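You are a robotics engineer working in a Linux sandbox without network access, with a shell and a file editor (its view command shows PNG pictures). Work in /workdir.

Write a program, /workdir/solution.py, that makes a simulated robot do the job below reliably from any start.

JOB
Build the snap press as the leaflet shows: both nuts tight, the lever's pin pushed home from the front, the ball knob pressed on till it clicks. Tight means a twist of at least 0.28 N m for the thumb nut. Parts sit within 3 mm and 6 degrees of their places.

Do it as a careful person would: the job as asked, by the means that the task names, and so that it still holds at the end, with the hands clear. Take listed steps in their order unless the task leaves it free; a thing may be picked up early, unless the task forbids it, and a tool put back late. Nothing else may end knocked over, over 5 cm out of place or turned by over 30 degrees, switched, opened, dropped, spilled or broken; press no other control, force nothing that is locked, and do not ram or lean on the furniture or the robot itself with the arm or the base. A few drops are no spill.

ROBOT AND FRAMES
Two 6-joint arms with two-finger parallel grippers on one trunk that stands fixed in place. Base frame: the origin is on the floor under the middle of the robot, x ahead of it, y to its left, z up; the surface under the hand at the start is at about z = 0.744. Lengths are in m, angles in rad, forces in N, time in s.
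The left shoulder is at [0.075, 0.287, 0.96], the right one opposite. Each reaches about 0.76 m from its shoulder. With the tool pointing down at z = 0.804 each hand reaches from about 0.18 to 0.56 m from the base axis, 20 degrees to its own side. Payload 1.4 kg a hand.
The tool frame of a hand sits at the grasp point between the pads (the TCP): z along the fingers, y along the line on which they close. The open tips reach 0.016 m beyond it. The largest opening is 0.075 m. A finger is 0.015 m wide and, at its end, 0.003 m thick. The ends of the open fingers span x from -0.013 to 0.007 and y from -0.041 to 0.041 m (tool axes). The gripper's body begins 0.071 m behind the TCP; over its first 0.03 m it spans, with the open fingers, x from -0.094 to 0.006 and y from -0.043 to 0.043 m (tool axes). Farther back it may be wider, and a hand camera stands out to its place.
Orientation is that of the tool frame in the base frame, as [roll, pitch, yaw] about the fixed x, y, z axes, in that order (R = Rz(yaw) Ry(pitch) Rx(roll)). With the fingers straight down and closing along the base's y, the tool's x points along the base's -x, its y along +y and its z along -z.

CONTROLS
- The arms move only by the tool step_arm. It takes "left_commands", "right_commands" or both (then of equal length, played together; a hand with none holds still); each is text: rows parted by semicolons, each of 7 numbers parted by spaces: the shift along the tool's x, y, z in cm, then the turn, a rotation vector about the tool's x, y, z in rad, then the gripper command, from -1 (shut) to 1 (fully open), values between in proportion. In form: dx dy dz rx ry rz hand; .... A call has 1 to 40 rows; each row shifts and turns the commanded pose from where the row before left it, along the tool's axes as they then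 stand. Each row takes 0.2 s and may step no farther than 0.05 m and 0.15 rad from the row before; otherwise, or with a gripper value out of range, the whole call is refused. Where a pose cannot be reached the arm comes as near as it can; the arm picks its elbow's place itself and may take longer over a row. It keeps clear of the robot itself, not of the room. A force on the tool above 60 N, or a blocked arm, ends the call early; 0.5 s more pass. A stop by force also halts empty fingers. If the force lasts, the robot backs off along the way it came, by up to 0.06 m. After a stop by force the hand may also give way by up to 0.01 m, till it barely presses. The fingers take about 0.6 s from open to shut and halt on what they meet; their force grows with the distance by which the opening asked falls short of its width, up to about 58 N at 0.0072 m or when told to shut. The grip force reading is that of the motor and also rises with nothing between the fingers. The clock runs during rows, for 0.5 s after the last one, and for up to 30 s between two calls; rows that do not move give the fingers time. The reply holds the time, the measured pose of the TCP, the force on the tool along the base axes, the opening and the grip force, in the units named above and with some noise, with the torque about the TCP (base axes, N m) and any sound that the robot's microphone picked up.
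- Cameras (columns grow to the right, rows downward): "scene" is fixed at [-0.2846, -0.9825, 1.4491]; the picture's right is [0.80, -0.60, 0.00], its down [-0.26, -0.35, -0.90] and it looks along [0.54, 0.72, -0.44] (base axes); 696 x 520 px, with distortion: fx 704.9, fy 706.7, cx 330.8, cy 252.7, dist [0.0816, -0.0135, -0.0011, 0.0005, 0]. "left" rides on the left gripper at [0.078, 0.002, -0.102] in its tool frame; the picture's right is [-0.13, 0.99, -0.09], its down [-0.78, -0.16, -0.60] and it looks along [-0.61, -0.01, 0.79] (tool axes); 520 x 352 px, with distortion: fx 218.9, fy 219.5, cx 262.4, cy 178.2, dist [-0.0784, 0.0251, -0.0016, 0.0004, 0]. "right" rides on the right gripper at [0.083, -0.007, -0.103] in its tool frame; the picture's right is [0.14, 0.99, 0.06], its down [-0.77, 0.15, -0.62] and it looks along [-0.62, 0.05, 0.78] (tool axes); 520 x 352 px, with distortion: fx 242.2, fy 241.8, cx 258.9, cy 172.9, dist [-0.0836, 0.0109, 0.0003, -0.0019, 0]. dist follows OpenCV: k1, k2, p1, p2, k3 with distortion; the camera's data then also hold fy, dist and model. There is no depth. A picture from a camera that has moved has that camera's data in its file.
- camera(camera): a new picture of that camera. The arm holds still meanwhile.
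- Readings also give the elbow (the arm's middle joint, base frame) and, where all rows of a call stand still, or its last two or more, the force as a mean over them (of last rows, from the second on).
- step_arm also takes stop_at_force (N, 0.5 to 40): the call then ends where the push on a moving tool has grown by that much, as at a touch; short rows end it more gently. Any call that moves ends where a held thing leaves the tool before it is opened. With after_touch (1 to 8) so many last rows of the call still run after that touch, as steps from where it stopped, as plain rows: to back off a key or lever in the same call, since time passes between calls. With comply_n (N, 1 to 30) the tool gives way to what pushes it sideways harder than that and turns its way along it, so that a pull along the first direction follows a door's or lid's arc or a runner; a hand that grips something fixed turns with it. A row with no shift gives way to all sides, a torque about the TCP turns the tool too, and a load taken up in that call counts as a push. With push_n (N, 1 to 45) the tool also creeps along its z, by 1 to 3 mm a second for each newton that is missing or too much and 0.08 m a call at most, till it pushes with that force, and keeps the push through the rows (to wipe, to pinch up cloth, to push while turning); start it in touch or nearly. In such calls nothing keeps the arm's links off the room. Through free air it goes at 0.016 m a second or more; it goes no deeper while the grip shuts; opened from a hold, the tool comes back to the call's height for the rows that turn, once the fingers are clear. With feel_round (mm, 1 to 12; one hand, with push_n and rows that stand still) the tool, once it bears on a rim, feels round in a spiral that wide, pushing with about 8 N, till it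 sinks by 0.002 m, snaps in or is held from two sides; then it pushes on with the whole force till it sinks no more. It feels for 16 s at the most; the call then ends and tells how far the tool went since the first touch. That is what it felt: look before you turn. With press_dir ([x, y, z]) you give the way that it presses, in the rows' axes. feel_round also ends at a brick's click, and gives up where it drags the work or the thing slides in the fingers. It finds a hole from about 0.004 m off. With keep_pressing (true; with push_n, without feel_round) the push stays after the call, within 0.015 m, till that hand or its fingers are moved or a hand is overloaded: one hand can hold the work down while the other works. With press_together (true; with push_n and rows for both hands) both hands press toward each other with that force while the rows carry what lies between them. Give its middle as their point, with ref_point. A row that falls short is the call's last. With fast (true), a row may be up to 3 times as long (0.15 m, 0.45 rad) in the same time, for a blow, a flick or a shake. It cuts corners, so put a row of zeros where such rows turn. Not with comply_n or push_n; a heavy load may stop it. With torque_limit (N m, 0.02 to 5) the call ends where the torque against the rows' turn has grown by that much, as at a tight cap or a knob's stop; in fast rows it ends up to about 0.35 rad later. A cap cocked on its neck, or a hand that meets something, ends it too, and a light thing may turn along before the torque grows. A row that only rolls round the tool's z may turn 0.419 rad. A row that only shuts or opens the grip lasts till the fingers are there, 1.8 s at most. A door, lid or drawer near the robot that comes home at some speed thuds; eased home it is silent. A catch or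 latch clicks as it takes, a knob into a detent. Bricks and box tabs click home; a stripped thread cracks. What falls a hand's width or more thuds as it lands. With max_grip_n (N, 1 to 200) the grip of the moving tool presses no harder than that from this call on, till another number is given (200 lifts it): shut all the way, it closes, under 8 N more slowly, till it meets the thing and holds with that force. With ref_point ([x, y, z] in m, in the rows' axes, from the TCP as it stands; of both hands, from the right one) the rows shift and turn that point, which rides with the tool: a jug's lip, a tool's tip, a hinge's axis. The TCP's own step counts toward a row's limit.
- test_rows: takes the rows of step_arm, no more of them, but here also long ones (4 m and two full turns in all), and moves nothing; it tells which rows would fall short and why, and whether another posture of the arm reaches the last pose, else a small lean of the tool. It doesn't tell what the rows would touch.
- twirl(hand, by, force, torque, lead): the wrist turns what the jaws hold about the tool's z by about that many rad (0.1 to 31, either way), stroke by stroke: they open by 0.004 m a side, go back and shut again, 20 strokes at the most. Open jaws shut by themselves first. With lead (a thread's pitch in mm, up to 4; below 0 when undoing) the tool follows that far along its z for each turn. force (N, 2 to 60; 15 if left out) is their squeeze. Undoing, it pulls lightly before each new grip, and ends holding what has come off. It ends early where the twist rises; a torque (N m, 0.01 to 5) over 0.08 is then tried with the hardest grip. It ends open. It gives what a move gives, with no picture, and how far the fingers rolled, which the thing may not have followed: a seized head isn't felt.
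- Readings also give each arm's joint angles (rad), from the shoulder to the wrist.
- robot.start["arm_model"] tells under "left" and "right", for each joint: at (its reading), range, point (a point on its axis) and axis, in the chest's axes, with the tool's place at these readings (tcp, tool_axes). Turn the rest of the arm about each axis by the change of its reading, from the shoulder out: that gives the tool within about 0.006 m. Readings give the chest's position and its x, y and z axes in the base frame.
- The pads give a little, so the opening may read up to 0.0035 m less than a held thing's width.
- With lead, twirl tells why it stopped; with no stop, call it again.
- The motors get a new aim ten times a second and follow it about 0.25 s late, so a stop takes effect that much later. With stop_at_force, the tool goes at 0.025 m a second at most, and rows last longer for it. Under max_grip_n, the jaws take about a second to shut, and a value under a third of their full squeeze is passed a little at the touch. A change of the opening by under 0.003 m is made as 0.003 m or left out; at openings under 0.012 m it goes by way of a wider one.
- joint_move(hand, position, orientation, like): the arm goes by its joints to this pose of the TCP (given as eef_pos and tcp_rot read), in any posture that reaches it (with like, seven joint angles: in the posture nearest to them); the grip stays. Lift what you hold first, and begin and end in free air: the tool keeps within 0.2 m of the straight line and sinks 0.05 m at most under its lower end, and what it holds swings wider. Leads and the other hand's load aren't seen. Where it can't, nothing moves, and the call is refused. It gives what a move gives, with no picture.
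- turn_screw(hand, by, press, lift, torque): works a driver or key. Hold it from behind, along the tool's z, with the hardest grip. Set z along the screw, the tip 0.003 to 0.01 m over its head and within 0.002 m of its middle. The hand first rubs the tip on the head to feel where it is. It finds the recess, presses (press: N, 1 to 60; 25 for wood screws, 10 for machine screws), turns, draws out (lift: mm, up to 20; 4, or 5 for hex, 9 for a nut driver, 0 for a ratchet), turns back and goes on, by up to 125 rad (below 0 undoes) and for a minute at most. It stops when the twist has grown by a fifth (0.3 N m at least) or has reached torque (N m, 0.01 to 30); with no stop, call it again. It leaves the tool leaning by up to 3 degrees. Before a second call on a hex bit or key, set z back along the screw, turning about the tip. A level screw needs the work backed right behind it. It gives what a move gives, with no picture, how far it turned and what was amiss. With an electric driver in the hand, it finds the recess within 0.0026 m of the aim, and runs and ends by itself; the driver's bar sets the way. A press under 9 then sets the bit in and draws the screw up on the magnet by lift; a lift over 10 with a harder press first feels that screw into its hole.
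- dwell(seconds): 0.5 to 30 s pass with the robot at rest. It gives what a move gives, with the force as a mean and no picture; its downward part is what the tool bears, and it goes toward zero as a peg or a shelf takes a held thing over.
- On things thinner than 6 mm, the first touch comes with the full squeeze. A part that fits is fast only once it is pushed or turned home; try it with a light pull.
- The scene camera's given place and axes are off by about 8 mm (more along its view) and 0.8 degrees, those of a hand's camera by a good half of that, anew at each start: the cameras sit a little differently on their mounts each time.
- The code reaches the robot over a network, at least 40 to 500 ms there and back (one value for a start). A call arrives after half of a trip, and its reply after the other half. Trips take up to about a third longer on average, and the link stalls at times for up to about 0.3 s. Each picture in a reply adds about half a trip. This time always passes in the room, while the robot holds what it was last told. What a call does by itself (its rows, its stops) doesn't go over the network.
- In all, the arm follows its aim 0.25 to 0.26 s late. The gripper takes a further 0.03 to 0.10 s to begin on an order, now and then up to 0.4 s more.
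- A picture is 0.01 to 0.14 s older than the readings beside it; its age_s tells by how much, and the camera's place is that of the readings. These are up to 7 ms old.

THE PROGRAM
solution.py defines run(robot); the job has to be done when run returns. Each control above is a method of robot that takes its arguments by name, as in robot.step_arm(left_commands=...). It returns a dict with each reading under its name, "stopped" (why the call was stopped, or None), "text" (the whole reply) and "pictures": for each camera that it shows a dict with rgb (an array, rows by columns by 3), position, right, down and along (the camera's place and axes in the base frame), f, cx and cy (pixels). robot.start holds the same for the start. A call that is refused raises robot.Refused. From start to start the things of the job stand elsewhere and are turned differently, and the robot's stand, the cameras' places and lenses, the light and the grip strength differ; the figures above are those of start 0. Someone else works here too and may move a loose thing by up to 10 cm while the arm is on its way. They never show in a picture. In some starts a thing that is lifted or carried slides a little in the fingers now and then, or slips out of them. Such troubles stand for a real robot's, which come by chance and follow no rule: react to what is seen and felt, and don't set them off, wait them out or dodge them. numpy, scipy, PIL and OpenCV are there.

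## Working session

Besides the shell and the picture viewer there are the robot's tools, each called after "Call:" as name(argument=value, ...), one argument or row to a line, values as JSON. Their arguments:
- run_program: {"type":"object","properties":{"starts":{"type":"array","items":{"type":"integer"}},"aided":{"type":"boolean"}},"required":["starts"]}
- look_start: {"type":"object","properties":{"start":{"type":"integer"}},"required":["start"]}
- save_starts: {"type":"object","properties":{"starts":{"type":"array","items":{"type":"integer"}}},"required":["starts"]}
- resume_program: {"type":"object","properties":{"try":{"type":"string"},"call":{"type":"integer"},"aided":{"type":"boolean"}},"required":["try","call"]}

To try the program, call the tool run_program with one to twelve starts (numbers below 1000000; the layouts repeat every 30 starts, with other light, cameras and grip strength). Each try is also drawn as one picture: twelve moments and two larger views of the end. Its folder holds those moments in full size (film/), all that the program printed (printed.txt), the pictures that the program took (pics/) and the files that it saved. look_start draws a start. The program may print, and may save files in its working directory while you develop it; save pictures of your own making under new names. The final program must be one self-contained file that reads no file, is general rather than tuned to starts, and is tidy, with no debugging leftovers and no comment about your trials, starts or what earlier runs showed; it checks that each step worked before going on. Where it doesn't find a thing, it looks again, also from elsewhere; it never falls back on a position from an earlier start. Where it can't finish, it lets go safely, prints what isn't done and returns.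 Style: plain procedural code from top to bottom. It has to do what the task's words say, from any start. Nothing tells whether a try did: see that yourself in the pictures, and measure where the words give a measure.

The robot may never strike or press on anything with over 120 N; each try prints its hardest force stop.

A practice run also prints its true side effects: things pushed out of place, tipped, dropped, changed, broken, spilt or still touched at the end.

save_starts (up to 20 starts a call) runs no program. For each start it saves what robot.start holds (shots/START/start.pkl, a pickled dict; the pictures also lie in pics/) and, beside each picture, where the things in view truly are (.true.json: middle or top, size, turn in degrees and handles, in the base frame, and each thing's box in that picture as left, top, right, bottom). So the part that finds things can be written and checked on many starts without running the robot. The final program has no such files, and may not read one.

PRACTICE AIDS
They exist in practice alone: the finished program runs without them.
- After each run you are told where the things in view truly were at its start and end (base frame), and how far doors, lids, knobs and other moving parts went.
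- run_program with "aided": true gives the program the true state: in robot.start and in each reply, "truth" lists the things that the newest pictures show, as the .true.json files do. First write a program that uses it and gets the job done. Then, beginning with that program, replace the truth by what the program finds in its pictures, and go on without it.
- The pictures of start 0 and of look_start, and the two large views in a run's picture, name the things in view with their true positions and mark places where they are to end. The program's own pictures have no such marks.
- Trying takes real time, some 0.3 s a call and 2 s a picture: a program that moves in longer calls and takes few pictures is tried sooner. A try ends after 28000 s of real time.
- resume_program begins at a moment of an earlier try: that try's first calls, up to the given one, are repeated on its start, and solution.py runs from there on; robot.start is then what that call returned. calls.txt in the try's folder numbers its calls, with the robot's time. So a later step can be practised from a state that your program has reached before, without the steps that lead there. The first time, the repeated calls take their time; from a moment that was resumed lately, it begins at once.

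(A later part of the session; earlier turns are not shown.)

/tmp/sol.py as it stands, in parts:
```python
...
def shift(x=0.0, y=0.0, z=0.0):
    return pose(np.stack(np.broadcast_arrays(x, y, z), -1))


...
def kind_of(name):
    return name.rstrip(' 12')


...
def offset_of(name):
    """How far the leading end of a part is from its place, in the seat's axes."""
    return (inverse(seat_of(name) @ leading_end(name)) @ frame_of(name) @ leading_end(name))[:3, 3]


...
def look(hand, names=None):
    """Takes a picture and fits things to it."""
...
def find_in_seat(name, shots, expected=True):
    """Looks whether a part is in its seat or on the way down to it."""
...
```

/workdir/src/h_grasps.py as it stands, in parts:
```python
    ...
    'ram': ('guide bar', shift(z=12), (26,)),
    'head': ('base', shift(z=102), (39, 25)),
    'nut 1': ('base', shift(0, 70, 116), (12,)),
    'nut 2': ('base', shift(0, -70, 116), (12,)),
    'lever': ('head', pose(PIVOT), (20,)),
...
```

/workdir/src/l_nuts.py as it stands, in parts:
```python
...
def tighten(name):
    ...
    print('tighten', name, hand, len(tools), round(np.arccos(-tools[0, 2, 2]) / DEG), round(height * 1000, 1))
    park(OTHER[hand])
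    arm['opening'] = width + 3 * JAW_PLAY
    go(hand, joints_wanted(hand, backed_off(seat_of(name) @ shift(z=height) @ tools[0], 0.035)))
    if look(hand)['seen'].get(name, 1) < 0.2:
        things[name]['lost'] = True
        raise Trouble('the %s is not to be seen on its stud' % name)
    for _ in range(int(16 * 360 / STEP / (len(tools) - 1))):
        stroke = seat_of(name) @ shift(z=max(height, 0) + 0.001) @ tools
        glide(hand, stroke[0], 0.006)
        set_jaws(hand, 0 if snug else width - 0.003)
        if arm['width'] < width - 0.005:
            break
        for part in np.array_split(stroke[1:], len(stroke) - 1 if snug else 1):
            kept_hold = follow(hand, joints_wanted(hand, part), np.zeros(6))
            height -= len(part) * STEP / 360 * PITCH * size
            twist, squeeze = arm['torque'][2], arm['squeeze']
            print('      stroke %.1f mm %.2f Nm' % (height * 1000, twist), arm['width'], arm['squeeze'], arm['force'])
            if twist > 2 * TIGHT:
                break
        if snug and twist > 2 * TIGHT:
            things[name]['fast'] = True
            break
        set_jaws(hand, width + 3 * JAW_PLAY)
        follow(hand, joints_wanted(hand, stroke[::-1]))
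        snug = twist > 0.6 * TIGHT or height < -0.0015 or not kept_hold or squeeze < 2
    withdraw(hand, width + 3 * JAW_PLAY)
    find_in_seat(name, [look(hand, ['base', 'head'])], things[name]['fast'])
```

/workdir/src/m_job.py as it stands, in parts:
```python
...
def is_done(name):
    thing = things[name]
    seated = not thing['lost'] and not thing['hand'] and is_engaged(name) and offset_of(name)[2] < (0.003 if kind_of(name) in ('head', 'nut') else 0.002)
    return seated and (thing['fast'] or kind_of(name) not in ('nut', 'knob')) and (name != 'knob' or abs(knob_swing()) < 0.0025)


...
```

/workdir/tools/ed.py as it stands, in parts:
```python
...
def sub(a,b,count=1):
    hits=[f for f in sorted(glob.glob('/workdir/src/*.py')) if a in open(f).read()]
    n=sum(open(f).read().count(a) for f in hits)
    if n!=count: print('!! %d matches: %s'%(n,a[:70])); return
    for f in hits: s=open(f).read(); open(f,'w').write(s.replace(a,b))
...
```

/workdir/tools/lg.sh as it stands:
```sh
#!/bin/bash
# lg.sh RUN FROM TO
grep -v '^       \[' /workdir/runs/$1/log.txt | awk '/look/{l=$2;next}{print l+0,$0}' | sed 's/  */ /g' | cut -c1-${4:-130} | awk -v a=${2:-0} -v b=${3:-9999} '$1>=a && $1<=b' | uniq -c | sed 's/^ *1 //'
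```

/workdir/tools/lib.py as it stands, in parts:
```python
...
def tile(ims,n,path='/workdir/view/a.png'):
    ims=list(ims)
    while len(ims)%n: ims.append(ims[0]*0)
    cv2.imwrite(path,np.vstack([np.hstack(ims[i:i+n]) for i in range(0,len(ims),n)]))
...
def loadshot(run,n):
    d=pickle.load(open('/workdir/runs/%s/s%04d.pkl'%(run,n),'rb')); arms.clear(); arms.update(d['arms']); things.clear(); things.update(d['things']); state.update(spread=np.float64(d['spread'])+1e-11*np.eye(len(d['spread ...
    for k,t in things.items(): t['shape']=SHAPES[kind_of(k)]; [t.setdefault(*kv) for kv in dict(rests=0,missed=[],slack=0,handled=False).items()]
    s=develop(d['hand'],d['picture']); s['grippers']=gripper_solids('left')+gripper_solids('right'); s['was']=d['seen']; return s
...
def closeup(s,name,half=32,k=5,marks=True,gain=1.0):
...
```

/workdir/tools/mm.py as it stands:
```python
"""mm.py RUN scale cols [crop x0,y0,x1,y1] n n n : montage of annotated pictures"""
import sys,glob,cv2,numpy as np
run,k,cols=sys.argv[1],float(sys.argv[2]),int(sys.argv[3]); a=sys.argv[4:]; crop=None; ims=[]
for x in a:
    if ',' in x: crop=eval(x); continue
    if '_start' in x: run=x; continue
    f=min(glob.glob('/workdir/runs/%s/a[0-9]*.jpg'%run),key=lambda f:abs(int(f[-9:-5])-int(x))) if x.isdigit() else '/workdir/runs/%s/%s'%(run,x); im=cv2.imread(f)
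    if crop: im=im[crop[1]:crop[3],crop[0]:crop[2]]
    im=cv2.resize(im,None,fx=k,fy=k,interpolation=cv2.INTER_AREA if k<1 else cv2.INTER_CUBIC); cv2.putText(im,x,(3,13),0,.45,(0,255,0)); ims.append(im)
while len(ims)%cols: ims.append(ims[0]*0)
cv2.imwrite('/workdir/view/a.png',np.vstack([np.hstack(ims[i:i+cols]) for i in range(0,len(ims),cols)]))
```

```bash
cd /workdir; cat src/j_handling.py
```

```text
# ---------------------------------------------------------------- taking and setting down

LEVER_PLAY = doubt_of(0, 0, 1.5, 1.5)
DRAWN_BY = {'die table': [(0, 0, 10)], 'fence': [(0, 28, 27), (0, -28, 27)]}


def widest_opening(hand, tool, least):
    """How far the fingers can open at a pose without coming close to anything."""
    openings = np.minimum(least + np.arange(0, 0.017, 0.002), OPEN)
    gaps = np.hstack([gaps_of(hand, np.tile(joints_wanted(hand, backed_off(tool, distance)), (len(openings), 1)), openings)[0]
                      for distance in (0, 0.02, 0.035)])
    return openings[(gaps > np.minimum(gaps[0], 0.008) - 0.0005).all(1).cumprod().sum() - 1]


def close_in(hand, tool, tolerance):
    """Glides to a pose, and again while the fingers stand to one side of it."""
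    for _ in range(4):
        glide(hand, tool, 0.005)
        if abs((tool - arms[hand]['tool'])[:3, 3] @ tool[:3, 1]) < tolerance:
            break


def first_view(hand, tool):
    """A posture some way behind a grasp in which the arm keeps clear of the room."""
    shifts = RANDOM.normal(size=(60, 3)) * np.linspace(0, 0.03, 60)[:, None]
    views = within_reach(joints_wanted(hand, pose(shifts) @ backed_off(tool, 0.09)))
    gaps = gaps_of(hand, views, arms[hand]['opening'])[0].min(1)
    return views[np.argmax(np.minimum(gaps, 0.016) - 0.1 * length(shifts))]


def approach(name, hand, grasp, opening):
    """Brings the fingers to a thing, looking on the way whether it is still there."""
    arm, loose, shots = arms[hand], not things[name]['hand'], []
    if loose:
        park(OTHER[hand])
    arm['opening'] = min(opening + 0.02, OPEN)
    for distance, least in ((0.09, 0.4), (0.035, 0.35), (0.005, 0.25)):
        tool = frame_of(name) @ grasp
        if distance > 0.05:
            go(hand, first_view(hand, tool))
        elif distance > 0.01:
            arm['opening'] = opening and widest_opening(hand, tool, opening)
            go(hand, joints_wanted(hand, backed_off(tool, distance)))
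        else:
            for stage in (0.024, 0.014, distance):
                close_in(hand, backed_off(tool, stage), (arm['opening'] - opening) / 4 + 0.0015)
        shots.append(look(hand))
        missing = shots[-1]['seen'].get(name, 1) <= least - 0.08 * (kind_of(name) in FAINT)
        if missing or loose and turn_if_reversed(name, shots):
            things[name]['lost'] = loose and (missing or not confirm(name, shots))
            glide(hand, backed_off(arm['tool'], max(0.035 - distance, 0)), 0.008)
            raise Trouble('the %s is not where it was' % name)
    for _ in range(3):
        if length((frame_of(name) @ grasp - arm['tool'])[:3, 3]) > 0.002:
            glide(hand, frame_of(name) @ grasp, 0.003)


def withdraw(hand, opening):
    set_jaws(hand, opening)
    glide(hand, backed_off(arms[hand]['tool'], 0.035), 0.008)


def grip(name, hold):
    hand, grasp, width = hold['hand'], hold['grasp'], hold['width']
    arm, thing = arms[hand], things[name]
    set_jaws(hand, 0)
    print('grip', name, hand, 'w %.1f %.1f s %.3f' % (width * 1000, arm['width'] * 1000, things[name]['size']), ((frame_of(name) @ hold['entry'] - arm['tool'])[:3, 3] * 1000).round(1))
    if not -0.004 < arm['width'] - width < 0.002:
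        withdraw(hand, hold['opening'])
        thing['lost'] = not thing['hand']
        thing['missed'].append(frame_of(name) @ hold['entry'])
        raise Trouble('the fingers missed the ' + name)
    if name == 'die table' and abs(arm['width'] - 0.052 * thing['size']) < 0.002:
        fuse(slopes_of(name)[6:], np.log([(arm['width'] + 0.00085) / 0.052 / thing['size']]), 0.002)
    slopes = tool_slopes(hand, frame_of(name)[:3, 3])
    slopes[:6], slopes[6] = 0, slopes_of(name)[6]
    miss = difference(inverse(arm['tool']) @ frame_of(name) @ hold['entry'], pose()) * (1, 0, 1, 0, 1, 0)
    believe(name, arm['tool'] @ nudged(pose(), miss) @ inverse(grasp), thing['size'], slopes, np.array([1, 0.4, 1, 10, 20, 10, 0]) * MM, hand)


def follow_slide(name, shots):
    """Fits a held thing to pictures; where it fits badly, tries whether it has slid or turned in the fingers."""
    before, shares = snapshot(), shares_of(name, shots)
    if min(shares, default=1) <= 0.4 and name != 'pin':
        guesses = [(max(np.mean(shares) + 0.1, 0.46), snapshot())]
        for x, z, angle in RANDOM.normal(size=(50, 3)) * (0.002, 0.002, 16):
            recall(before)
            things[name]['frame'] = shift(x, 0, PAD + z) @ turn(EY, angle) @ shift(z=-PAD) @ things[name]['frame']
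            loosen(name, np.array([2, 0.3, 2, 10, 70, 10, 0]) * MM)
            guesses.append((sum(shares_of(name, shots)[:len(shares)]) / len(shares) - abs(angle) / 1000, snapshot()))
        print('slid?', name, np.round(shares, 2), np.round([guesses[0][0], max(guess[0] for guess in guesses[1:])], 2))
        recall(max(guesses, key=lambda guess: guess[0])[1])


def watch(name, hands):
    """Looks how a held thing sits in the fingers and by the press."""
    thing, held = things[name], things[name]['frame']
    if name == 'knob':
        loosen('lever', LEVER_PLAY)
    shots = [look(hand, built()) for hand in hands]
    loosen(name, doubt_of(0.05, 0.05, 0.1, 0.1))
    follow_slide(name, sorted(shots, key=lambda shot: shot['hand'] != thing['hand']))
    if name == 'pin':
        # These views tell where the end of its head is, but not how it is turned.
        thing['frame'] = pose((thing['frame'] - held)[:3] @ (0, 0, 0.013, 1)) @ held
    if abs(difference(thing['frame'], held)[4]) > 10 * DEG:
        raise Trouble('the %s has turned in the fingers' % name)
    if not is_engaged(name) and turn_if_reversed(name, shots):
        raise Trouble('the %s lies the other way round' % name)


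def shaft_evidence(shot, frame):
    """How straight the stripes of light and shade run along the pin's shaft, if the pin has this frame; 0 where it does not show."""
    size, head = things['pin']['size'], things['pin']['shape']['solids'][:1]
    pixels, shown = sightings(shot, apply(frame, np.outer(np.arange(-25, -2), EZ) * size * MM), all_bodies(['pin']) + [(head, frame, size)])
    course, radius = pixels[-1] - pixels[0], 0.0045 / length((frame - shot['camera'])[:3, 3]) * shot['f'] + 1
    span = length(course) * shown.mean()
    if span < 5:
        return 0
    across = np.outer(np.arange(-radius, radius, 0.5), unit(course)[::-1] * (1, -1))
    slopes = np.diff(sample(shot['image'], pixels[shown, None] + across, cv2.INTER_CUBIC)[..., 0])
    return ((slopes.mean(0) ** 2).sum() / ((slopes ** 2).mean(0).sum() + 10) - 0.35) * min(span / 15, 1)


def has_turned(pin):
    """Shows the pin from the side to the other hand's camera, before several backgrounds, to see whether it has turned."""
    hand, held, angles = things[pin]['hand'], things[pin]['frame'], np.r_[0, np.arange(11, 136), -np.arange(11, 136)]
    middle, start = pose(held[:3] @ (0, 0, 0.007, 1)), arms[hand]['tool']
    holds, evidence = middle @ turn(EY, angles) @ inverse(middle) @ held, 0.65 * (angles == 0) - np.abs(angles) / 200
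    for rise in (0.024, 0.012, 0):
        arrive(hand, within_reach(joints_wanted(hand, shift(z=rise / 2) @ backed_off(start, rise))))
        shot = look(OTHER[hand], built())
        evidence += [shaft_evidence(shot, frame) for frame in arms[hand]['tool'] @ holds]
    print('shaft', angles[evidence.argmax()], evidence[0].round(2), evidence[1:].max().round(2), angles[1 + evidence[1:].argmax()])
    things[pin]['frame'] = holds[evidence.argmax()]
    return evidence.argmax() > 0


def pick_up(name, hold):
    hand = hold['hand']
    print('pick', name, hand, round(hold['cost'], 1), 'skew %.0f' % (length(difference(hold['entry'], hold['grasp'])[3:]) / DEG))
    if np.isinf(hold['cost']):
        raise Trouble('no grasp reaches the ' + name)
    approach(name, hand, hold['entry'], hold['opening'])
    lift, things[name]['handled'] = lift_for(name), True
    grip(name, hold)
    glide(hand, pose(lift) @ arms[hand]['tool'], 0.005, np.zeros(6))
    watch(name, [hand])


def let_go(name, hands):
    """Opens the hand and draws it back; gives what the hands see then."""
    hand = things[name]['hand']
    believe(name, frame_of(name), things[name]['size'], slopes_of(name), doubt_of(1, 1, 1.5, 1.5))
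    glide(hand, arms[hand]['tool'], load=np.zeros(6))
    withdraw(hand, arms[hand]['width'] + 2 * JAW_PLAY)
    return [look(hand, [other for other in present() if other != name]) for hand in hands]


def put_down(name, frame):
    hand = things[name]['hand']
    park(OTHER[hand])
    go(hand, joints_wanted(hand, tool_for(name, shift(z=0.02) @ frame)))
    watch(name, [hand])
    for height in (0.008, -0.003):
        glide(hand, tool_for(name, shift(z=height) @ frame), 0.004, np.zeros(6))
    shots = let_go(name, [hand])
    things[name]['rests'] += 1
    believe(name, frame, things[name]['size'], slopes_of('base', frame[:3, 3]), doubt_of(3, 0.5, 1, 3))
    confirm(name, shots)


def tool_for(name, frame):
    return frame @ inverse(things[name]['frame'])


def lowered_as_held(name, places):
    """For a part that cannot be stood up as it is held: the frame in which it comes nearest to the table at one of these places."""
    hand, opening = things[name]['hand'], arms[things[name]['hand']]['width'] + 2 * JAW_PLAY
    which, yaws, pitches = grid(range(len(places)), (-60, -30, 0, 30, 60), (0, 20, 40))
    tools = pointing(yaws, pitches)
    part, (centres, radii) = thing_beads(name, tools @ things[name]['frame'])[0], gripper_beads(hand, opening)
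    lowest = np.minimum(part[..., 2].min(1), (apply(tools, centres)[..., 2] - 2 * np.minimum(radii, 0.015)).min(1) - 0.002)
    spots = thing_beads(name, places[which])[0].mean(1) - part.mean(1)
    tools = shift(*spots.T[:2], table_height() - lowest) @ tools
    costs = cost_of(name, hand, tools, np.full(len(tools), opening), 0.02 * EZ) + 50 * (part[..., 2].mean(1) - lowest)
    costs -= 100 * gaps_to_room(*thing_beads(name, tools @ things[name]['frame']), [name], floor=False).min(1)
    if np.isinf(costs).all():
        raise Trouble('there is no room for the ' + name)
    return tools[costs.argmin()] @ things[name]['frame']


def set_aside(name, limit=np.inf):
    """Sets a held part down where it is best taken up again, unless that costs more than a limit."""
    hand, held, choices = things[name]['hand'], things[name]['frame'], [(1000, None)]
    if is_engaged(name):
        draw_back(name)
    for enough in (4, 5, 7, 10, 30):
        _, places, onward = onward_costs(name, True)
        # If the fingertips meet the table first, the part is let go just above it.
        for height, toll in ((0, 0), (0.003, 1)):
            costs, tools = costs_at(name, hand, shift(z=height) @ places, 0.02 * EZ, inverse(held)[None], np.array([arms[hand]['width']]))
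            choices += zip(costs[:, 0] + toll + np.minimum(onward, 100), shift(z=-height) @ tools[:, 0] @ held)
        cost, frame = min(choices, key=lambda choice: choice[0])
        if cost < enough:
            break
    print('aside', name, round(cost, 1))
    if cost < limit:
        put_down(name, lowered_as_held(name, places) if frame is None else frame)
    return cost < limit


def empty_hands(keep):
    for name in reversed(SEATS):
        if things[name]['hand'] and name not in keep:
            set_aside(name)


def hand_over(name, limit):
    """Passes a held part to the other hand, if they can meet and it costs less than a limit."""
    giver = things[name]['hand']
    empty_hands([name])
    offer, hold = meeting(name, min(limit, 1000))
    if hold:
        park(hold['hand'])
        go(giver, offer)
        watch(name, [giver])
        approach(name, hold['hand'], hold['entry'], hold['opening'])
        grip(name, hold)
        withdraw(giver, arms[giver]['width'] + 2 * JAW_PLAY)
        watch(name, [hold['hand'], giver])
    return bool(hold)


def ready_for_seat(name, good):
    """Whether the held thing can reach its seat; if not, it is set down or handed over for a better grasp."""
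    hand, grasp = things[name]['hand'], inverse(things[name]['frame'])
    (cost,), (tool,) = costs_at_seat(name, hand, grasp[None], np.array([arms[hand]['width']]), 1.6 * things[name]['slack'])
    print('carry', name, round(cost, 1), round(things[name]['slack'], 2))
    if cost > good and (set_aside(name, min(2 * cost, PASSING + 2 * good))
                        or 2 * cost > PASSING and (hand_over(name, 2 * cost - PASSING / 2) or set_aside(name, 2 * cost))):
        return False
    things[name]['frame'] = inverse(tool) @ seat_of(name)
    return True


def draw_near(name):
    """Draws a part that no grasp reaches towards the robot, with the shut fingertips in one of its holes."""
    frame, count = frame_of(name), 4000
    hand = min(HANDS, key=lambda hand: length(frame[:3, 3] - FOOT[hand]))
    outward = unit((frame[:3, 3] - FOOT[hand]) * (1, 1, 0))
    yaws, pitches, rolls, swerves, spans = RANDOM.uniform((-50, 15, -100, -70, 0.02), (50, 70, 100, 70, 0.08), (count, 5)).T
    holes = apply(frame, np.array(DRAWN_BY[name]) * things[name]['size'] * MM)
    tools = pointing(np.arctan2(outward[1], outward[0]) / DEG + yaws, pitches, rolls)
    tools = pose(RANDOM.choice(holes, count)) @ tools @ shift(-0.005 * np.cos(rolls * DEG), 0, -0.016)
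    pulls = apply(turn(EZ, swerves), -outward[None])[:, 0] * spans[:, None]
    costs = cost_of(name, hand, tools, np.zeros(count), pulls) + np.abs(rolls) / 100 + 40 * pulls @ outward
    costs[np.abs(pulls @ frame[:3, 0]) > (0.25 if name == 'fence' else 1) * spans] = np.inf
    room = [gaps_to_room(*thing_beads(name, pose(pulls * part) @ frame), [name], floor=False).min(1) for part in (0, 0.5, 1)]
    costs[np.minimum(*room[1:]) < np.minimum(room[0], 0.012)] = np.inf
    best = costs.argmin()
    print('draw', name, round(costs[best], 1), np.round([yaws[best], pitches[best], rolls[best]]), (pulls[best] * 1000).round())
    if np.isfinite(costs[best]):
        approach(name, hand, inverse(frame) @ shift(z=0.006) @ tools[best], 0)
        start = frame_of(name) @ inverse(frame) @ tools[best]
        for part in (0, 0.5, 1):
            glide(hand, pose(part * pulls[best]) @ start, 0.004, torques_for(hand, start[:3, 3], -2.5 * EZ))
        glide(hand, shift(z=0.03) @ arms[hand]['tool'], 0.006, np.zeros(6))
        things[name].update(frame=pose(pulls[best]) @ frame, lost=True)


def gap_between(name, frames, other):
    (centres, radii), size = thing_beads(name, frames), things[other]['size'] * MM
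    return (distance_to(things[other]['shape']['solids'], apply(inverse(frame_of(other)), centres) / size) * size - radii).min()


def move_away(name):
    hold = hold_for(name, aside=True)
    if hold['cost'] < 30:
        pick_up(name, hold)
        set_aside(name)


def uncover(name):
    """Moves the head, which is large enough to hide a part, so that the part is next sought where the head lay."""
    if 'head' in present() and not things['head']['built']:
        things[name]['frame'] = frame_of('head')
        move_away('head')


def clear_around(name, margin):
    """Sets aside the parts that lie on the base, or nearer than a margin to the way by which a part is lifted."""
    for other in SEATS:
        if other != name and other in present() and not things[other]['built'] and not things[other]['hand'] and not is_engaged(other):
            lifted = shift(z=np.arange(4, 21, 4) * MM) @ frame_of(name)
            on_base = gap_between(other, shift(z=-0.005) @ frame_of(other), 'base') < -0.0015
            if on_base or gap_between(name, lifted, other) < margin and kind_of(other) not in ON_PEGS:
                move_away(other)


def hold_for(name, aside=False):
    """Finds a good hold on a part; failing that, looks closer, makes room round the part and draws it nearer."""
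    for remedy in range(6):
        if remedy == 2:
            empty_hands([])
        if things[name]['lost'] or remedy == 1:
            seek(name)
        if things[name]['lost']:
            empty_hands([])
            uncover(name)
            raise Trouble('the %s is not to be seen' % name)
        if not aside and not is_engaged(name):
            clear_around(name, 0.04 if remedy == 2 else -0.001)
        hold = choose_grasp(name, aside)
        far = name in DRAWN_BY and min(length(frame_of(name)[:2, 3] - at[:2]) for at in FOOT.values()) > 0.54
        if hold['cost'] < (30 if remedy > 3 or remedy and not far else 8):
            break
        if 2 <= remedy < 5 and far:
            draw_near(name)
    return hold


def take(name):
    """Gets a part into a hand in such a way that it can go to its seat."""
    things[name]['slack'] = slack_for(name)
    for good in (2.5, 4, 5, 7, 12, 30):
        if not things[name]['hand']:
            pick_up(name, hold_for(name))
        if is_engaged(name) or ready_for_seat(name, good):
            return
    raise Trouble('the %s does not come to hand' % name)
```

```bash
cd /workdir; sed -n '426,500p' runs/051_start101/log.txt | sed 's/  */ /g' | cut -c1-260; python tools/mm.py 051_start101 0.6 3 572 574 578 592 593 603
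```

```text
Trying again: the nut 2 has turned in the fingers
aside nut 2 3.7
 look 552 r ba59 sp80 gu73
 look 558 r ba58 sp76 gu71 di73 fe92
confirm nut 2 [0.61] [ -86.5 207.4 -113.1 -0.4 0.2 -45. ]
pick nut 2 right 0.2 skew 0
 look 560 r ba73 sp72 nu68 nu70 lo57 gu81 le66 di83
 look 562 r ba67 sp67 nu83 nu68 gu77 le69 di77
 look 566 r ba63 sp66 nu65 gu80 le66
grip nut 2 right w 27.3 26.1 s 0.975 [-2.6 -1.9 -2.5]
 look 570 r ba65 sp68 gu65
carry nut 2 0.1 0.01
 [571] right hand out of reach, approached as far as the arm can: row 3 (row 3: the arm would meet the other arm; short by 0.009 m and 0.017 rad)
 look 575 r ba59 he58 sp76 gu68 di71 fe80
 look 576 l ba70 he68 sp78 ra78 gu71 fe78
 [ 0. 0. 19.7] None [-1. -0.1 17.9] [-0.5 -0. -0.1] [-0.6 -0.3 -0.5]
 [-1. -0.1 19.7] [0. 0. 0.] [-0.3 -0.3 18.8] [3.9 2.3 0.2] [-2.7 -1.2 -1.3]
 [ 1.5 -2.6 17.7] None [ 2.3 -3.2 16.3] [3.9 2.2 0.1] [-1.2 -0.7 -0.8]
 look 580 r ba58 he61 sp72 lo41 gu63 di54 fe78
 look 581 l ba68 he67 sp78 ra79 gu72 fe79
 [ 1.5 -2.6 15.7] None [ 1.5 -3. 12.7] [4. 2.4 0.2] [1.4 1. 0. ]
 [ 1.5 -2.6 15.7] None [ 2.3 -2.6 15.8] [4.3 2.2 0.1] [-1.1 -0.1 -1. ]
 [ 1.5 -2.6 15.7] None [ 1.8 -2.8 14.8] [4.2 2.4 0.1] [-0.3 0.9 -0.6]
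 [ 1.5 -2.6 10.7] [-0. 0. -2.5] [ 0.6 -2.8 12. ] [ 4.4 2.4 -0.2] [ 1.6 -0.2 5.3]
 [ 1.4 -1.5 10.7] [-0.225 0.39 -2.5 ] [ 2.3 -2.9 13.3] [ 4.5 2.2 -0.3] [-1.9 -1.3 1. ]
 [ 0.7 -0.8 10.7] [-0.45 0.779 -2.5 ] [ 1.3 -3. 13.2] [ 4.4 2.4 -0.2] [ 0.7 -1.5 3.1]
 [ 0.3 0.2 10.7] [-0.675 1.169 -2.5 ] [ 1.1 -2.5 13.3] [ 4.6 2.3 -0.6] [-0.3 -3.3 2.7]
 [-0. 1.1 10.7] [-0.9 1.559 -2.5 ] [-5.8 10.9 11.8] [5.9 3.3 0.7] [-1.4 0.1 2.3]
 [-5.8 10.9 19.7] [0. 0. 0.] [-6.7 11.8 19.1] [-4. -2.1 -0.1] [-2.5 -1.3 -0.7]
 [-1.5 2.6 17.7] None [-3.3 3.2 14.8] [-4.2 -2.1 -0. ] [0.8 0.5 0.1]
 look 592 r ba66 he61 sp79 gu70 di67 fe80
 look 593 l ba68 he67 sp78 ra76 gu71 fe80
slid? nut 2 [0.18 0.21] [0.46 0.56]
Trying again: the nut 2 has turned in the fingers
carry nut 2 0.2 0.01
 look 597 r he60 gu65 di78 fe69
 look 598 l ba63 he65 sp71 gu66
 [ 0. 0. 19.7] None [-1.4 -1.1 18.7] [-0.4 0.3 -0. ] [ 0. -0.1 0.5]
 [-1.4 -1.1 19.7] [0. 0. 0.] [-1.5 -1.1 18. ] [4.7 0.1 0.1] [ 1.6 0.1 -1.5]
 [-0. -3. 17.7] None [ 0. -3.3 15.8] [ 4.9 -0.1 -0. ] [-0.6 -0.1 -0.5]
 look 602 r he65 sp67 gu67 di77 fe70
 look 603 l ba59 he66 sp72 gu66
 [-0. -3. 15.7] None [ 0.2 -3.4 15.1] [ 5.1 0.1 -0.2] [-0.1 -0.4 0. ]
 [-0. -3. 10.7] [ 0. 0. -2.5] [-0.8 -4.1 12.1] [ 4.9 0.2 -0.1] [ 0.4 -0.7 4.6]
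 [ 0.4 -2. 10.7] [ 0. 0.45 -2.5 ] [-0.2 -3.8 13.5] [ 5. 0.1 -0.1] [-1.2 -1.3 2.2]
 [ 0.5 -1. 10.7] [ 0. 0.9 -2.5] [ 0.4 -3.5 13.6] [ 5. 0.4 -0.4] [ 0.1 -1.7 4.4]
 [ 0.3 -0. 10.7] [ 0. 1.35 -2.5 ] [ 0.6 -3.3 13.6] [ 5.1 0.3 -0.5] [-0.3 -2.2 5.2]
 [ 0. 1. 10.7] [ 0. 1.8 -2.5] [ 0.9 -2.6 13.9] [ 5.2 0.3 -0.9] [ 1.2 -3.7 5.4]
 [610] stopped in row 3 (right hand): the force on the tool passed its limit at 60 N (the readings are from after the stop); the commanded pose is now the measured one stopped in row 3 (right hand): the force on the tool passed its limit at 60 N (the readings 
 [-0.4 2. 10.7] [ 0. 2.25 -2.5 ] [ 0.4 3.3 15.5] [ 6.4 0. -0.2] [ 0.8 0. -0.2]
 [0. 0. 8.7] [-0. -0. -2.5] [-1.9 0.1 10.6] [ 0.7 0.7 -0.1] [-0.8 -0.4 3.2]
 [0. 0. 8.7] [-0. -0. -2.5] [-2.2 1.2 11.8] [ 0.9 0.5 -14.6] [ 0.9 -0.7 1.9]
 [0. 0. 8.7] [-0. -0. -2.5] [-1.2 2.4 11.7] [ 0.9 0.4 -29.4] [1.5 0.2 2.5]
 [-1.2 2.4 15.7] [0. 0. 3.5] [ 8.1 7.3 32.3] [ 2.7 -1.9 -29.7] [ 0.3 0.6 -0.9]
 [ 1. 1. 19.7] [0. 0. 0.] [ 2.6 -0.5 20. ] [-0. -0.1 -0.4] [-2.2 0.2 -0.8]
 [ 2.6 -0.5 19.7] [0. 0. 0.] [ 3.3 -1.6 20.4] [-4.9 0.2 -0.3] [-2.5 -0.4 -0.6]
 [ 0. 3. 17.7] None [-0. 1. 16.4] [-5.1 0.4 -0.2] [ 2.2 -0.1 -0.5]
 look 618 r he58 sp73 gu69 di70 fe68
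 look 619 l ba61 he65 sp74 gu65
slid? nut 2 [0.16 0.4 ] [0.46 0.55]
Trying again: the nut 2 has turned in the fingers
carry nut 2 1.1 0.01
 look 625 r he54 gu58 fe77
 look 626 l ba54 he55 sp69 nu60 lo79 ra49 gu53
 [ 0. 0. 19.7] None [ 0. 0.5 20. ] [ 0.4 -0.2 0.2] [ 1.3 -0.6 0.3]
 [ 0. 0.5 19.7] [0. 0. 0.] [-0.9 0.6 18.8] [ 4.6 -0. -0. ] [-0.1 0.1 0.8]
 [-0. -3. 17.7] None [-0.3 -3.5 18.4] [ 4.6 -0.2 -0.1] [-0.2 0.4 0.8]
 look 630 r he67 lo59 ra43 gu62 fe76
 look 631 l ba55 he53 sp71 nu56 lo79 ra49 gu54
 [-0. -3. 15.7] None [-1.1 -3.9 14.2] [ 4.8 0.3 -0.1] [ 0.1 0.8 -0.7]
 [-0. -3. 15.7] None [ 0.9 -3.4 15.7] [ 5. -0.2 -0. ] [ 0. 0.1 -0.6]
 [-0. -3. 15.7] None [ 0.5 -3.1 14.4] [ 4.9 -0.2 -0. ] [ 2.2 -0.7 -0.1]
 [-0. -3. 10.7] [ 0. 0. -2.5] [-1.3 -3.2 11.6] [ 5. 0.1 -0. ] [ 0.3 -0.4 3.7]
 [ 0.7 -2. 10.7] [ 0. 0.45 -2.5 ] [-0.5 -3.2 12.8] [ 5. 0.2 -0.2] [-2. -0.1 3. ]
 [ 0.9 -1. 10.7] [ 0. 0.9 -2.5] [-0.6 -3.2 12.8] [ 5. 0.8 -0.2] [-2.4 -0.6 3.3]
```

```bash
cd /workdir; cat src/f_motion.py src/g_clear.py
```

```text
# ---------------------------------------------------------------- moving
# A joint rests anywhere within its friction's play around its command. So commands lead the wanted
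# angles by a bias and by that play, both of which are learnt from the moves made in free air.

WEIGHTS = {'die table': 0.5, 'fence': 0.8, 'guide bar': 1.6, 'ram': 0.4, 'head': 2.0, 'lever': 1.6}
STRIDE = np.array([0.08, 0.08, 0.08, 0.13, 0.13, 0.14])


class Trouble(Exception):
    """A step did not work."""


def foot_error(hand, frames):
    errors = arms[hand]['errors']
    step = errors[10:16] + errors[17:23] + np.zeros(frames.shape[:-2] + (6,))
    step[..., :3] += np.cross(errors[13:16], frames[..., :3, 3] - FOOT[hand])
    return step


def joints_wanted(hand, tool):
    """The joint readings at which the tool truly has this pose."""
    return joints_for(hand, nudged(tool, -foot_error(hand, tool))) - arms[hand]['to_joints'] @ arms[hand]['errors']


def check_holds():
    for name, thing in things.items():
        if thing['hand'] and arms[thing['hand']]['width'] < 0.004:
            believe(name, frame_of(name), thing['size'], slopes_of(name), doubt_of(5, 5, 5, 5))
            thing['lost'] = True
            raise Trouble('the %s slipped out' % name)


def command(hand, aims, **options):
    """Sends commanded tool poses as rows."""
    arm, rows = arms[hand], []
    for aim in aims:
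        step = difference(aim, arm['aim'])
        count = int(max(length(step[:3]) / 0.048, length(step[3:]) / 0.145)) + 1
        for _ in range(count):
            local = in_axes_of(arm['aim'])[:6, :6] @ step / count
            rows.append(' '.join('%.6f' % value for value in (*local[:3] * 100, *local[3:], 2 * arm['opening'] / OPEN - 1)))
            arm['aim'] = nudged(arm['aim'], step / count)
    for first in range(0, len(rows), 40):
        reply = state['robot'].step_arm(**{hand + '_commands': ';'.join(rows[first:first + 40])}, **options)
        take_readings(reply)
        if 'knob' in held_by(hand) and re.search('heard:.*(snap|click)', reply['text']):
            things['knob']['fast'] = True
        # A stop sets the commanded pose of both arms to the measured one.
        for halted in arms.values() if reply['stopped'] else [arm] * ('out of reach' in reply['text']):
            halted.update(aim=halted['read'], load=np.zeros(6), adrift=True)
        check_holds()
        if arm['aim'] is arm['read']:
            return False
    return True


def reset_aim(hand):
    """After a stop the commanded pose is only roughly known; this sets it to where the tool is."""
    arm, where = arms[hand], [list(state['readings'][hand + key]) for key in ('_eef_pos', '_tcp_rot', '_joint angles')]
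    try:
        reply = state['robot'].joint_move(hand=hand, position=where[0], orientation=where[1], like=where[2])
    except state['robot'].Refused:
        return
    arm.update(aim=arm['read'], adrift=bool(reply['stopped']))
    take_readings(reply)
    check_holds()


def payload(hand, joints):
    """The joint torques that bear what a hand holds."""
    torques, tool = np.zeros(6), tool_at(hand, joints)
    for name in held_by(hand):
        middle = apply(tool @ things[name]['frame'], things[name]['shape']['middle'][None] * MM)[0]
        torques += WEIGHTS.get(name, 0) * (lever_arm(middle - tool[:3, 3]) @ jacobian(hand, joints))[2]
    return torques


def follow(hand, path, load=None):
    """Takes the joints through these angles, one set a row, while their extra torques rise to the load."""
    arm = arms[hand]
    heading = np.clip(np.diff(np.vstack([arm['joints'], path]), axis=0) / 0.001, -1, 1)
    loads = np.linspace(arm['load'], np.zeros(6) if load is None else load, len(path) + 1)[1:]
    leads = arm['bias'] + heading * FRICTION + (loads + payload(hand, path[-1])) / STIFFNESS
    aims = tool_at(hand, np.clip(path + leads, LOWEST + 0.01, HIGHEST - 0.01))
    done = command(hand, [*aims, aims[-1]])
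    if done and load is None and not arm['load'].any():
        arm['bias'] = np.clip(arm['bias'] + 0.2 * np.clip(path[-1] - arm['joints'], -0.01, 0.01), -0.02, 0.02)
    arm['load'] = loads[-1] * done
    return done


def glide(hand, tool, stride=0.012, load=None):
    """Moves the tool straight to a pose."""
    start = arms[hand]['tool']
    steps = between(np.zeros(6), difference(tool, start), stride * np.array([1, 1, 1, 8, 8, 8]))
    return follow(hand, joints_wanted(hand, nudged(start, steps)), load)


def torques_for(hand, point, force, torque=(0, 0, 0)):
    arm = arms[hand]
    return np.r_[force, torque] @ lever_arm(point - arm['tool'][:3, 3]) @ jacobian(hand, arm['joints'])


def set_jaws(hand, opening):
    arms[hand]['opening'] = min(opening, OPEN)
    command(hand, [arms[hand]['aim']] * 3)


# ---------------------------------------------------------------- keeping clear
# The arm is a set of beads (x, y, z, radius), each in the frame of its link.


def beads(radius, xs, ys, zs):
    return np.transpose(grid(xs, ys, zs, radius)) * MM


FINGER_BEADS = np.vstack([beads(radius, np.linspace(far, near, count), 0.85 * radius, z) for z, far, near, radius, count in (
    (14, -4, 4, 2, 3), (10, -8, 4.5, 2.3, 3), (5, -12, 4, 2.8, 4), (-1, -16, 3.5, 3.3, 4), (-8, -21, 3, 4, 4),
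    (-17, -26, 2, 5.5, 4), (-29, -32, 1, 8, 3), (-45, -40, -1, 12, 3), (-64, -82, -3, 13, 4))])
PALM_BEADS = np.vstack([beads(24, (-76, -44, -12), (-27, 0, 27), -84), beads(34, -44, 0, (-120, -150, -180))])
WRIST_BEADS = np.vstack([beads(44, 0, 0, 0), beads(36, (30, 74), 0, 40), beads(36, 74, 0, 64)])
FOREARM_BEADS = np.vstack([beads(55, 0, 0, 0), beads(40, np.linspace(40, 200, 5), 0, 60)])
TRUNK = [solid for piece in (box((-200, 160), (-460, 460), (780, 895)), *[rod(66, (-70, 60), at / MM) for at in FOOT.values()])
         for solid in piece[0]]
TABLE_FRONT, WALL_BEHIND, WALL_LEFT = -0.19, 0.3, 0.487
FAR = 0.04
PARKED = {hand: joints_for(hand, shift(0.32, FOOT[hand][1] - 0.04, 1.035) @ pointing(-10, 8)) for hand in HANDS}


def gripper_beads(hand, opening):
    """Centres in the tool's frame for each opening, and radii."""
    camera = apply(arms[hand]['mount'], -0.012 * EZ[None])[0]
    stalk = np.c_[np.linspace((-0.01, 0, -0.125), camera, 5), (0.012, 0.012, 0.012, 0.012, 0.021)]
    every = np.vstack([FINGER_BEADS, FINGER_BEADS * (1, -1, 1, 1), PALM_BEADS, stalk])
    side = np.repeat((0.5, -0.5, 0), (len(FINGER_BEADS), len(FINGER_BEADS), len(PALM_BEADS) + len(stalk)))
    return every[:, :3] + np.outer(opening, side)[..., None] * EY, every[:, 3]


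def thing_beads(name, frames):
    rim = things[name]['shape']['rim'] * things[name]['size'] * MM
    return apply(frames, rim[:, :3]), rim[:, 3]


def held_by(hand):
    return [name for name, thing in things.items() if thing['hand'] == hand]


def arm_beads(hand, joints, opening, without=()):
    frames = joint_frames(hand, joints + arms[hand]['to_joints'] @ arms[hand]['errors'])
    forearm, wrist, tool = [nudged(frames[k], foot_error(hand, frames[k])) for k in (2, 3, 6)]
    centres, radii = gripper_beads(hand, opening)
    groups = [(apply(tool, centres), radii), (apply(wrist, WRIST_BEADS[:, :3]), WRIST_BEADS[:, 3]),
              (apply(forearm, FOREARM_BEADS[:, :3]), FOREARM_BEADS[:, 3])]
    groups += [thing_beads(name, tool @ things[name]['frame']) for name in held_by(hand) if name not in without]
    return np.concatenate([group[0] for group in groups], 1), np.hstack([group[1] for group in groups])


def gaps_to_room(centres, radii, without=(), floor=True):
    """How far beads are from the table, the walls, the trunk and the things."""
    points, radii = centres.reshape(-1, 3), np.broadcast_to(radii, centres.shape[:-1]).ravel()
    x, y, z = apply(inverse(frame_of('base')), points).T
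    gaps = np.minimum(z if floor else 1, np.minimum(WALL_BEHIND - x, WALL_LEFT - y))
    x, y, z = points.T.copy()
    near = x < 0.2 + radii
    gaps[near] = np.minimum(gaps[near], distance_to(TRUNK, points[near] / MM) * MM)
    for name in present():
        if name not in without and not things[name]['hand']:
            form, frame, size = things[name]['shape'], frame_of(name), things[name]['size'] * MM
            corners = apply(frame, np.transpose(grid(*zip(form['low'], form['high']))) * size)
            low, high = corners.min(0) - FAR, corners.max(0) + FAR
            near = (y + radii > low[1]) & (y - radii < high[1]) & (x + radii > low[0]) & (x - radii < high[0]) & (z - radii < high[2])
            if near.any():
                gaps[near] = np.minimum(gaps[near], distance_to(form['solids'], apply(inverse(frame), points[near]) / size) * size)
    return np.minimum(gaps - radii, FAR).reshape(centres.shape[:-1])


def gaps_of(hand, joints, opening, without=(), beside=None):
    """The gap and the radius of each bead in each posture; beside are the other arm's postures."""
    centres, radii = arm_beads(hand, joints, opening, without)
    gaps, other = gaps_to_room(centres, radii, without), arms[OTHER[hand]]
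    others, sizes = arm_beads(OTHER[hand], other['joints'][None] if beside is None else beside, other['width'], without)
    others, sizes = others.reshape(-1, 3), np.tile(sizes, len(others))
    near = ((centres > others.min(0) - 0.1) & (centres < others.max(0) + 0.1)).all(-1)
    apart = np.ones(gaps.shape)
    apart[near] = np.hstack([(cdist(part, others) - 1.3 * sizes).min(1) for part in np.array_split(centres[near], near.sum() // 5000 + 1)])
    return np.minimum(gaps, apart - 1.3 * radii), radii


def within_reach(joints):
    joints = np.clip(joints, LOWEST + 0.05, HIGHEST - 0.05)
    bend = np.maximum(STRETCHED + 0.4 - joints[..., 2:3], 0)
    return joints + bend * (0, -0.5, 1, -0.5, 0, 0)


def between(start, end, stride):
    count = int(np.max(np.abs(end - start) / stride)) + 1
    return start + np.outer(np.arange(1, count + 1) / count, end - start)


def through(stops, stride):
    return np.vstack([between(a, b, stride) for a, b in zip(stops, stops[1:])])


def free_way(hand, goal, detour):
    """Postures between which the joints can move straight, from the present one to the goal; or None."""
    arm = arms[hand]
    ends = np.array([arm['joints'], goal])
    tools, opening = tool_at(hand, ends), max(arm['width'], arm['opening'])
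    needed = np.minimum(gaps_of(hand, ends, opening)[0].min(1), 0.012) - 0.001
    if needed[1] < -0.015 or room_to_move(goal) < -0.15:
        return None
    best, lowest = None, np.inf
    for attempt in range(detour, 400):
        if attempt >= 30 and lowest < 1000:
            break
        daring = min(attempt / 60, 1)
        lifts = np.c_[RANDOM.normal(size=(2, 2)) * 0.06 * daring, RANDOM.uniform(0, 0.16, 2) * (attempt > 0)]
        stops = within_reach(joints_for(hand, pose(lifts) @ tools) + RANDOM.normal(size=(2, 6)) * (0, 0, 0, 0.3, 0.3, 0.3) * daring)
        stops = np.vstack([ends[0], stops, ends[1]]) if attempt else ends
        path = through(stops, STRIDE / 4)
        gaps = gaps_of(hand, path, opening)[0].min(1)
        from_ends = (np.abs(path[:, None] - ends) / STRIDE).max(2)
        lack = (np.minimum((needed + 0.004 * from_ends).min(1), 0.011) - gaps).max()
        cost = len(path) + 12 * ((1 - gaps / FAR) ** 2).sum() + (lack > 0) * 1000 * (1 + lack / MM)
        if cost < lowest and lack < 0.005:
            best, lowest = stops, cost
    return best
```

```bash
cd /workdir; sh tools/lg.sh 051_start101 440 570 130 | grep -v stroke | head -40; cd tools; cat > /tmp/a.py <<'E'
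from lib import *
ims=[]
for n in (570,575,576,580,581,592,593,597,598,602,603,618,619,625,626,631):
    s=loadshot('051_start101',n); im=closeup(s,'nut 2',half=40,k=3.5,gain=1.5); cv2.putText(im,str(n),(3,13),0,.5,(0,255,0)); ims.append(im)
tile(ims,4)
E
python - < /tmp/a.py
```

```text
475 confirm nut 1 [0.48] [ 0.3 -0.1 1.7 1. -0.2 -0. ]
475 DONE nut 1 [ 0.3 -0.1 1.7 1. -0.2 -0. ]
475 CHECKPOINT 475 9 nut 2 t=840
475 pick nut 2 right 0.2 skew 0
478 Trying again: the nut 2 is not where it was
483 find_near nut 2 [0.22 0.29 0.24 0.25 0.2 0.06 0.23] [ 0.257 -0.149 0.745] [-0. 1. -0.009]
483 confirm nut 2 [0.21 0.37] [-205.2 -84.8 -101.9 85.2 -36.2 -35.9]
485 find_near nut 2 [0.28 0.28 0. 0.32 0.32 0.03 0.34] [ 0.393 -0.366 0.757] [0. 0. 1.]
485 confirm nut 2 [0.66 0.68 0.71] [ -69.2 -301.2 -89.8 0.7 0.5 24.8]
487 confirm nut 2 [0.67] [ -69.1 -301.2 -89.8 1. 0.8 24.8]
487 pick nut 2 right 0.2 skew 0
495 grip nut 2 right w 27.3 26.6 s 0.976 [-0.9 0.1 -0.2]
499 carry nut 2 0.1 0.01
518 slid? nut 2 [0.23 0.38] [0.46 0.55]
518 Trying again: the nut 2 has turned in the fingers
518 carry nut 2 0.1 0.01
528 slid? nut 2 [0.64 0.3 ] [0.57 0.57]
549 slid? nut 2 [0.32 0.58] [0.55 0.61]
549 Trying again: the nut 2 has turned in the fingers
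549 aside nut 2 3.7
558 confirm nut 2 [0.61] [ -86.5 207.4 -113.1 -0.4 0.2 -45. ]
558 pick nut 2 right 0.2 skew 0
566 grip nut 2 right w 27.3 26.1 s 0.975 [-2.6 -1.9 -2.5]
570 carry nut 2 0.1 0.01
570 [571] right hand out of reach, approached as far as the arm can: row 3 (row 3: the arm would meet the other arm; short by 0.00
```

View /workdir/view/a.png

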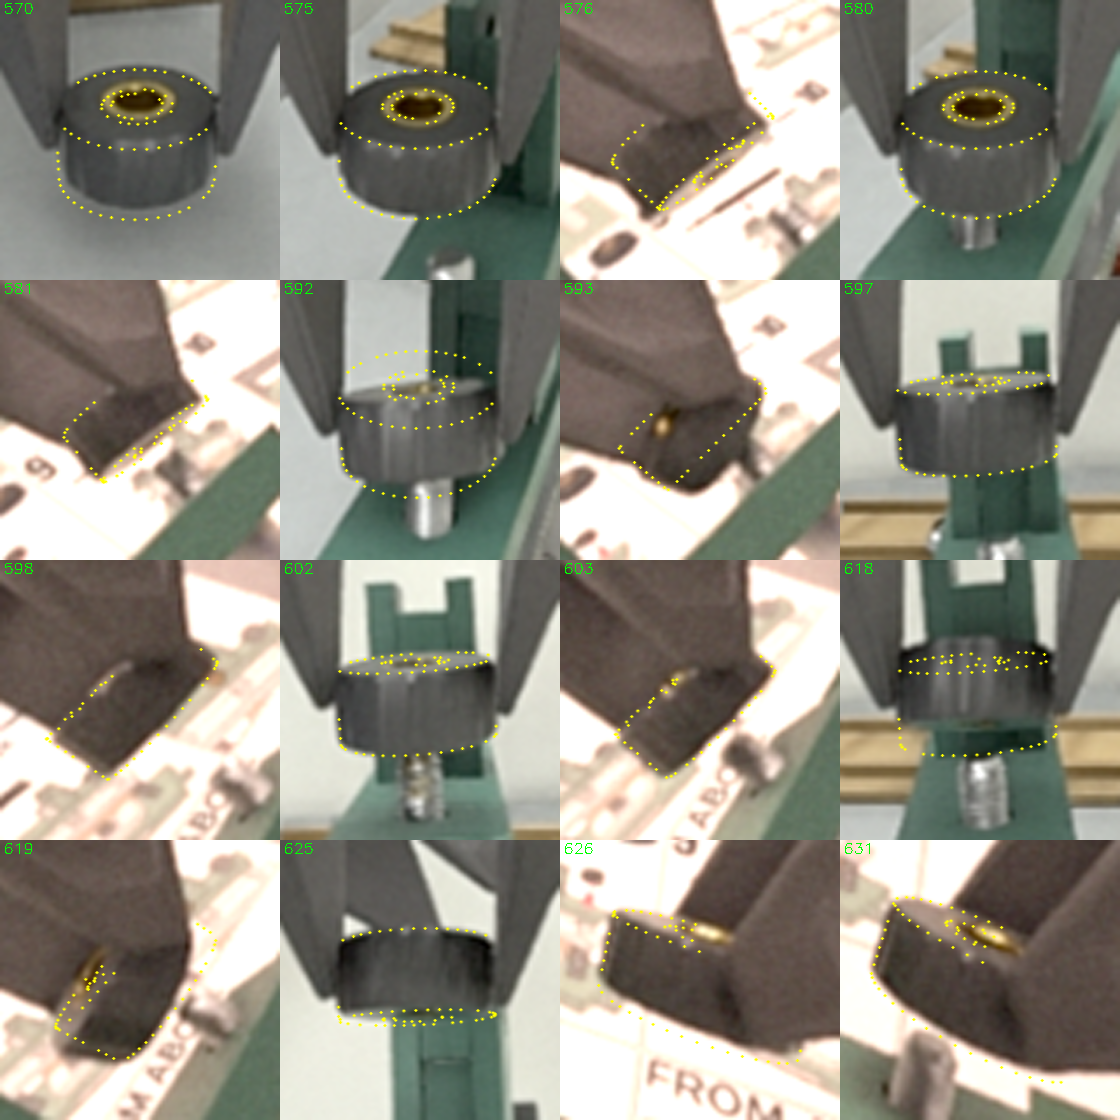

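```bash
cd /workdir/tools; cat ed.py | head -20; cat > /tmp/a.py <<'E'
from ed import *
sub("'head': ('base', shift(z=102), (39, 25)),","'head': ('base', shift(z=103.7), (37.3, 23.3)),")
sub("shift(0, 70, 116), (12,))","shift(0, 70, 117.7), (10.3,))")
sub("shift(0, -70, 116), (12,))","shift(0, -70, 117.7), (10.3,))")
sub("shift(z=max(height, 0) + 0.001) @ tools","shift(z=max(height + 0.001, -0.0005)) @ tools")
sub("height < -0.0015 or","height < -0.003 or")
sub("""    find_in_seat(name, [look(hand, ['base', 'head'])], things[name]['fast'])
""","""    seen = find_in_seat(name, [look(hand, ['base', 'head'])], things[name]['fast'])
    # This view from above tells little of its height: a nut that seems high is sought from the sides.
    things[name]['lost'] = not seen or offset_of(name)[2] > 0.0015
""")
sub("(0.003 if kind_of(name) in ('head', 'nut') else 0.002)","(0.0025 if kind_of(name) == 'nut' else 0.002)")
E
python - < /tmp/a.py; cd ..; grep -n "SEATS" src/*.py | cut -c1-170
```

```text
import glob
def sub(a,b,count=1):
    hits=[f for f in sorted(glob.glob('/workdir/src/*.py')) if a in open(f).read()]
    n=sum(open(f).read().count(a) for f in hits)
    if n!=count: print('!! %d matches: %s'%(n,a[:70])); return
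    for f in hits: s=open(f).read(); open(f,'w').write(s.replace(a,b))
def func(text):
    """replaces the top-level function of the same name"""
    import re
    text=text.strip('\n')+'\n\n\n'; name=re.match(r'def (\w+)',text).group(1)
    for f in sorted(glob.glob('/workdir/src/*.py')):
        s=open(f).read(); m=re.search(r'^def %s\(.*?(?=^\S|\Z)'%name,s,re.S|re.M)
        if m: open(f,'w').write(s[:m.start()]+text+s[m.end():]); return
    print('!! no function',name)
src/h_grasps.py:29:SEATS = {
src/h_grasps.py:128:    return placed(*SEATS[name][:2])
src/h_grasps.py:143:    return length(offset[:2]) < 0.008 and -0.01 < offset[2] < SEATS[name][2][0] * MM and frame_of(name)[:3, 2] @ seat_of(name)[:3, 2] > 0.95
src/h_grasps.py:147:    seat, rise = seat_of(name), (SEATS[name][2][0] + (20 if name == 'pin' else 10)) * MM
src/i_looking.py:227:    support, place, mouths = SEATS[name]
src/i_looking.py:256:    at_seat = length((frame_of(name) - seat_of(name))[:2, 3]) < 0.04 and things[SEATS[name][0]]['built']
src/j_handling.py:214:    for name in reversed(SEATS):
src/j_handling.py:293:    for other in SEATS:
src/k_fitting.py:97:    hand, mouths, outside = things[name]['hand'], np.array(SEATS[name][2]) * things[name]['size'] * MM, not is_engaged(name)
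src/k_fitting.py:124:    level = (SEATS[name][2][0] + 20) * MM
src/m_job.py:151:            for other in SEATS:
src/m_job.py:157:                    believe_on(name, *SEATS[name][:2], doubt_of(0.3, 0.3, 2, 2) if name == 'lever' else doubt_of(0.3, 0.3, 0.3, 0.3))
src/m_job.py:180:STEPS = [(set_in, name) for name in list(SEATS)[:8]] + [(screw_on, 'nut 1'), (screw_on, 'nut 2'), (hinge, 'lever', 'pin'), (press_on, 'knob')]
src/m_job.py:192:        print('Not fitted:', ', '.join(name for name in SEATS if not things.get(name, {}).get('built')))
```

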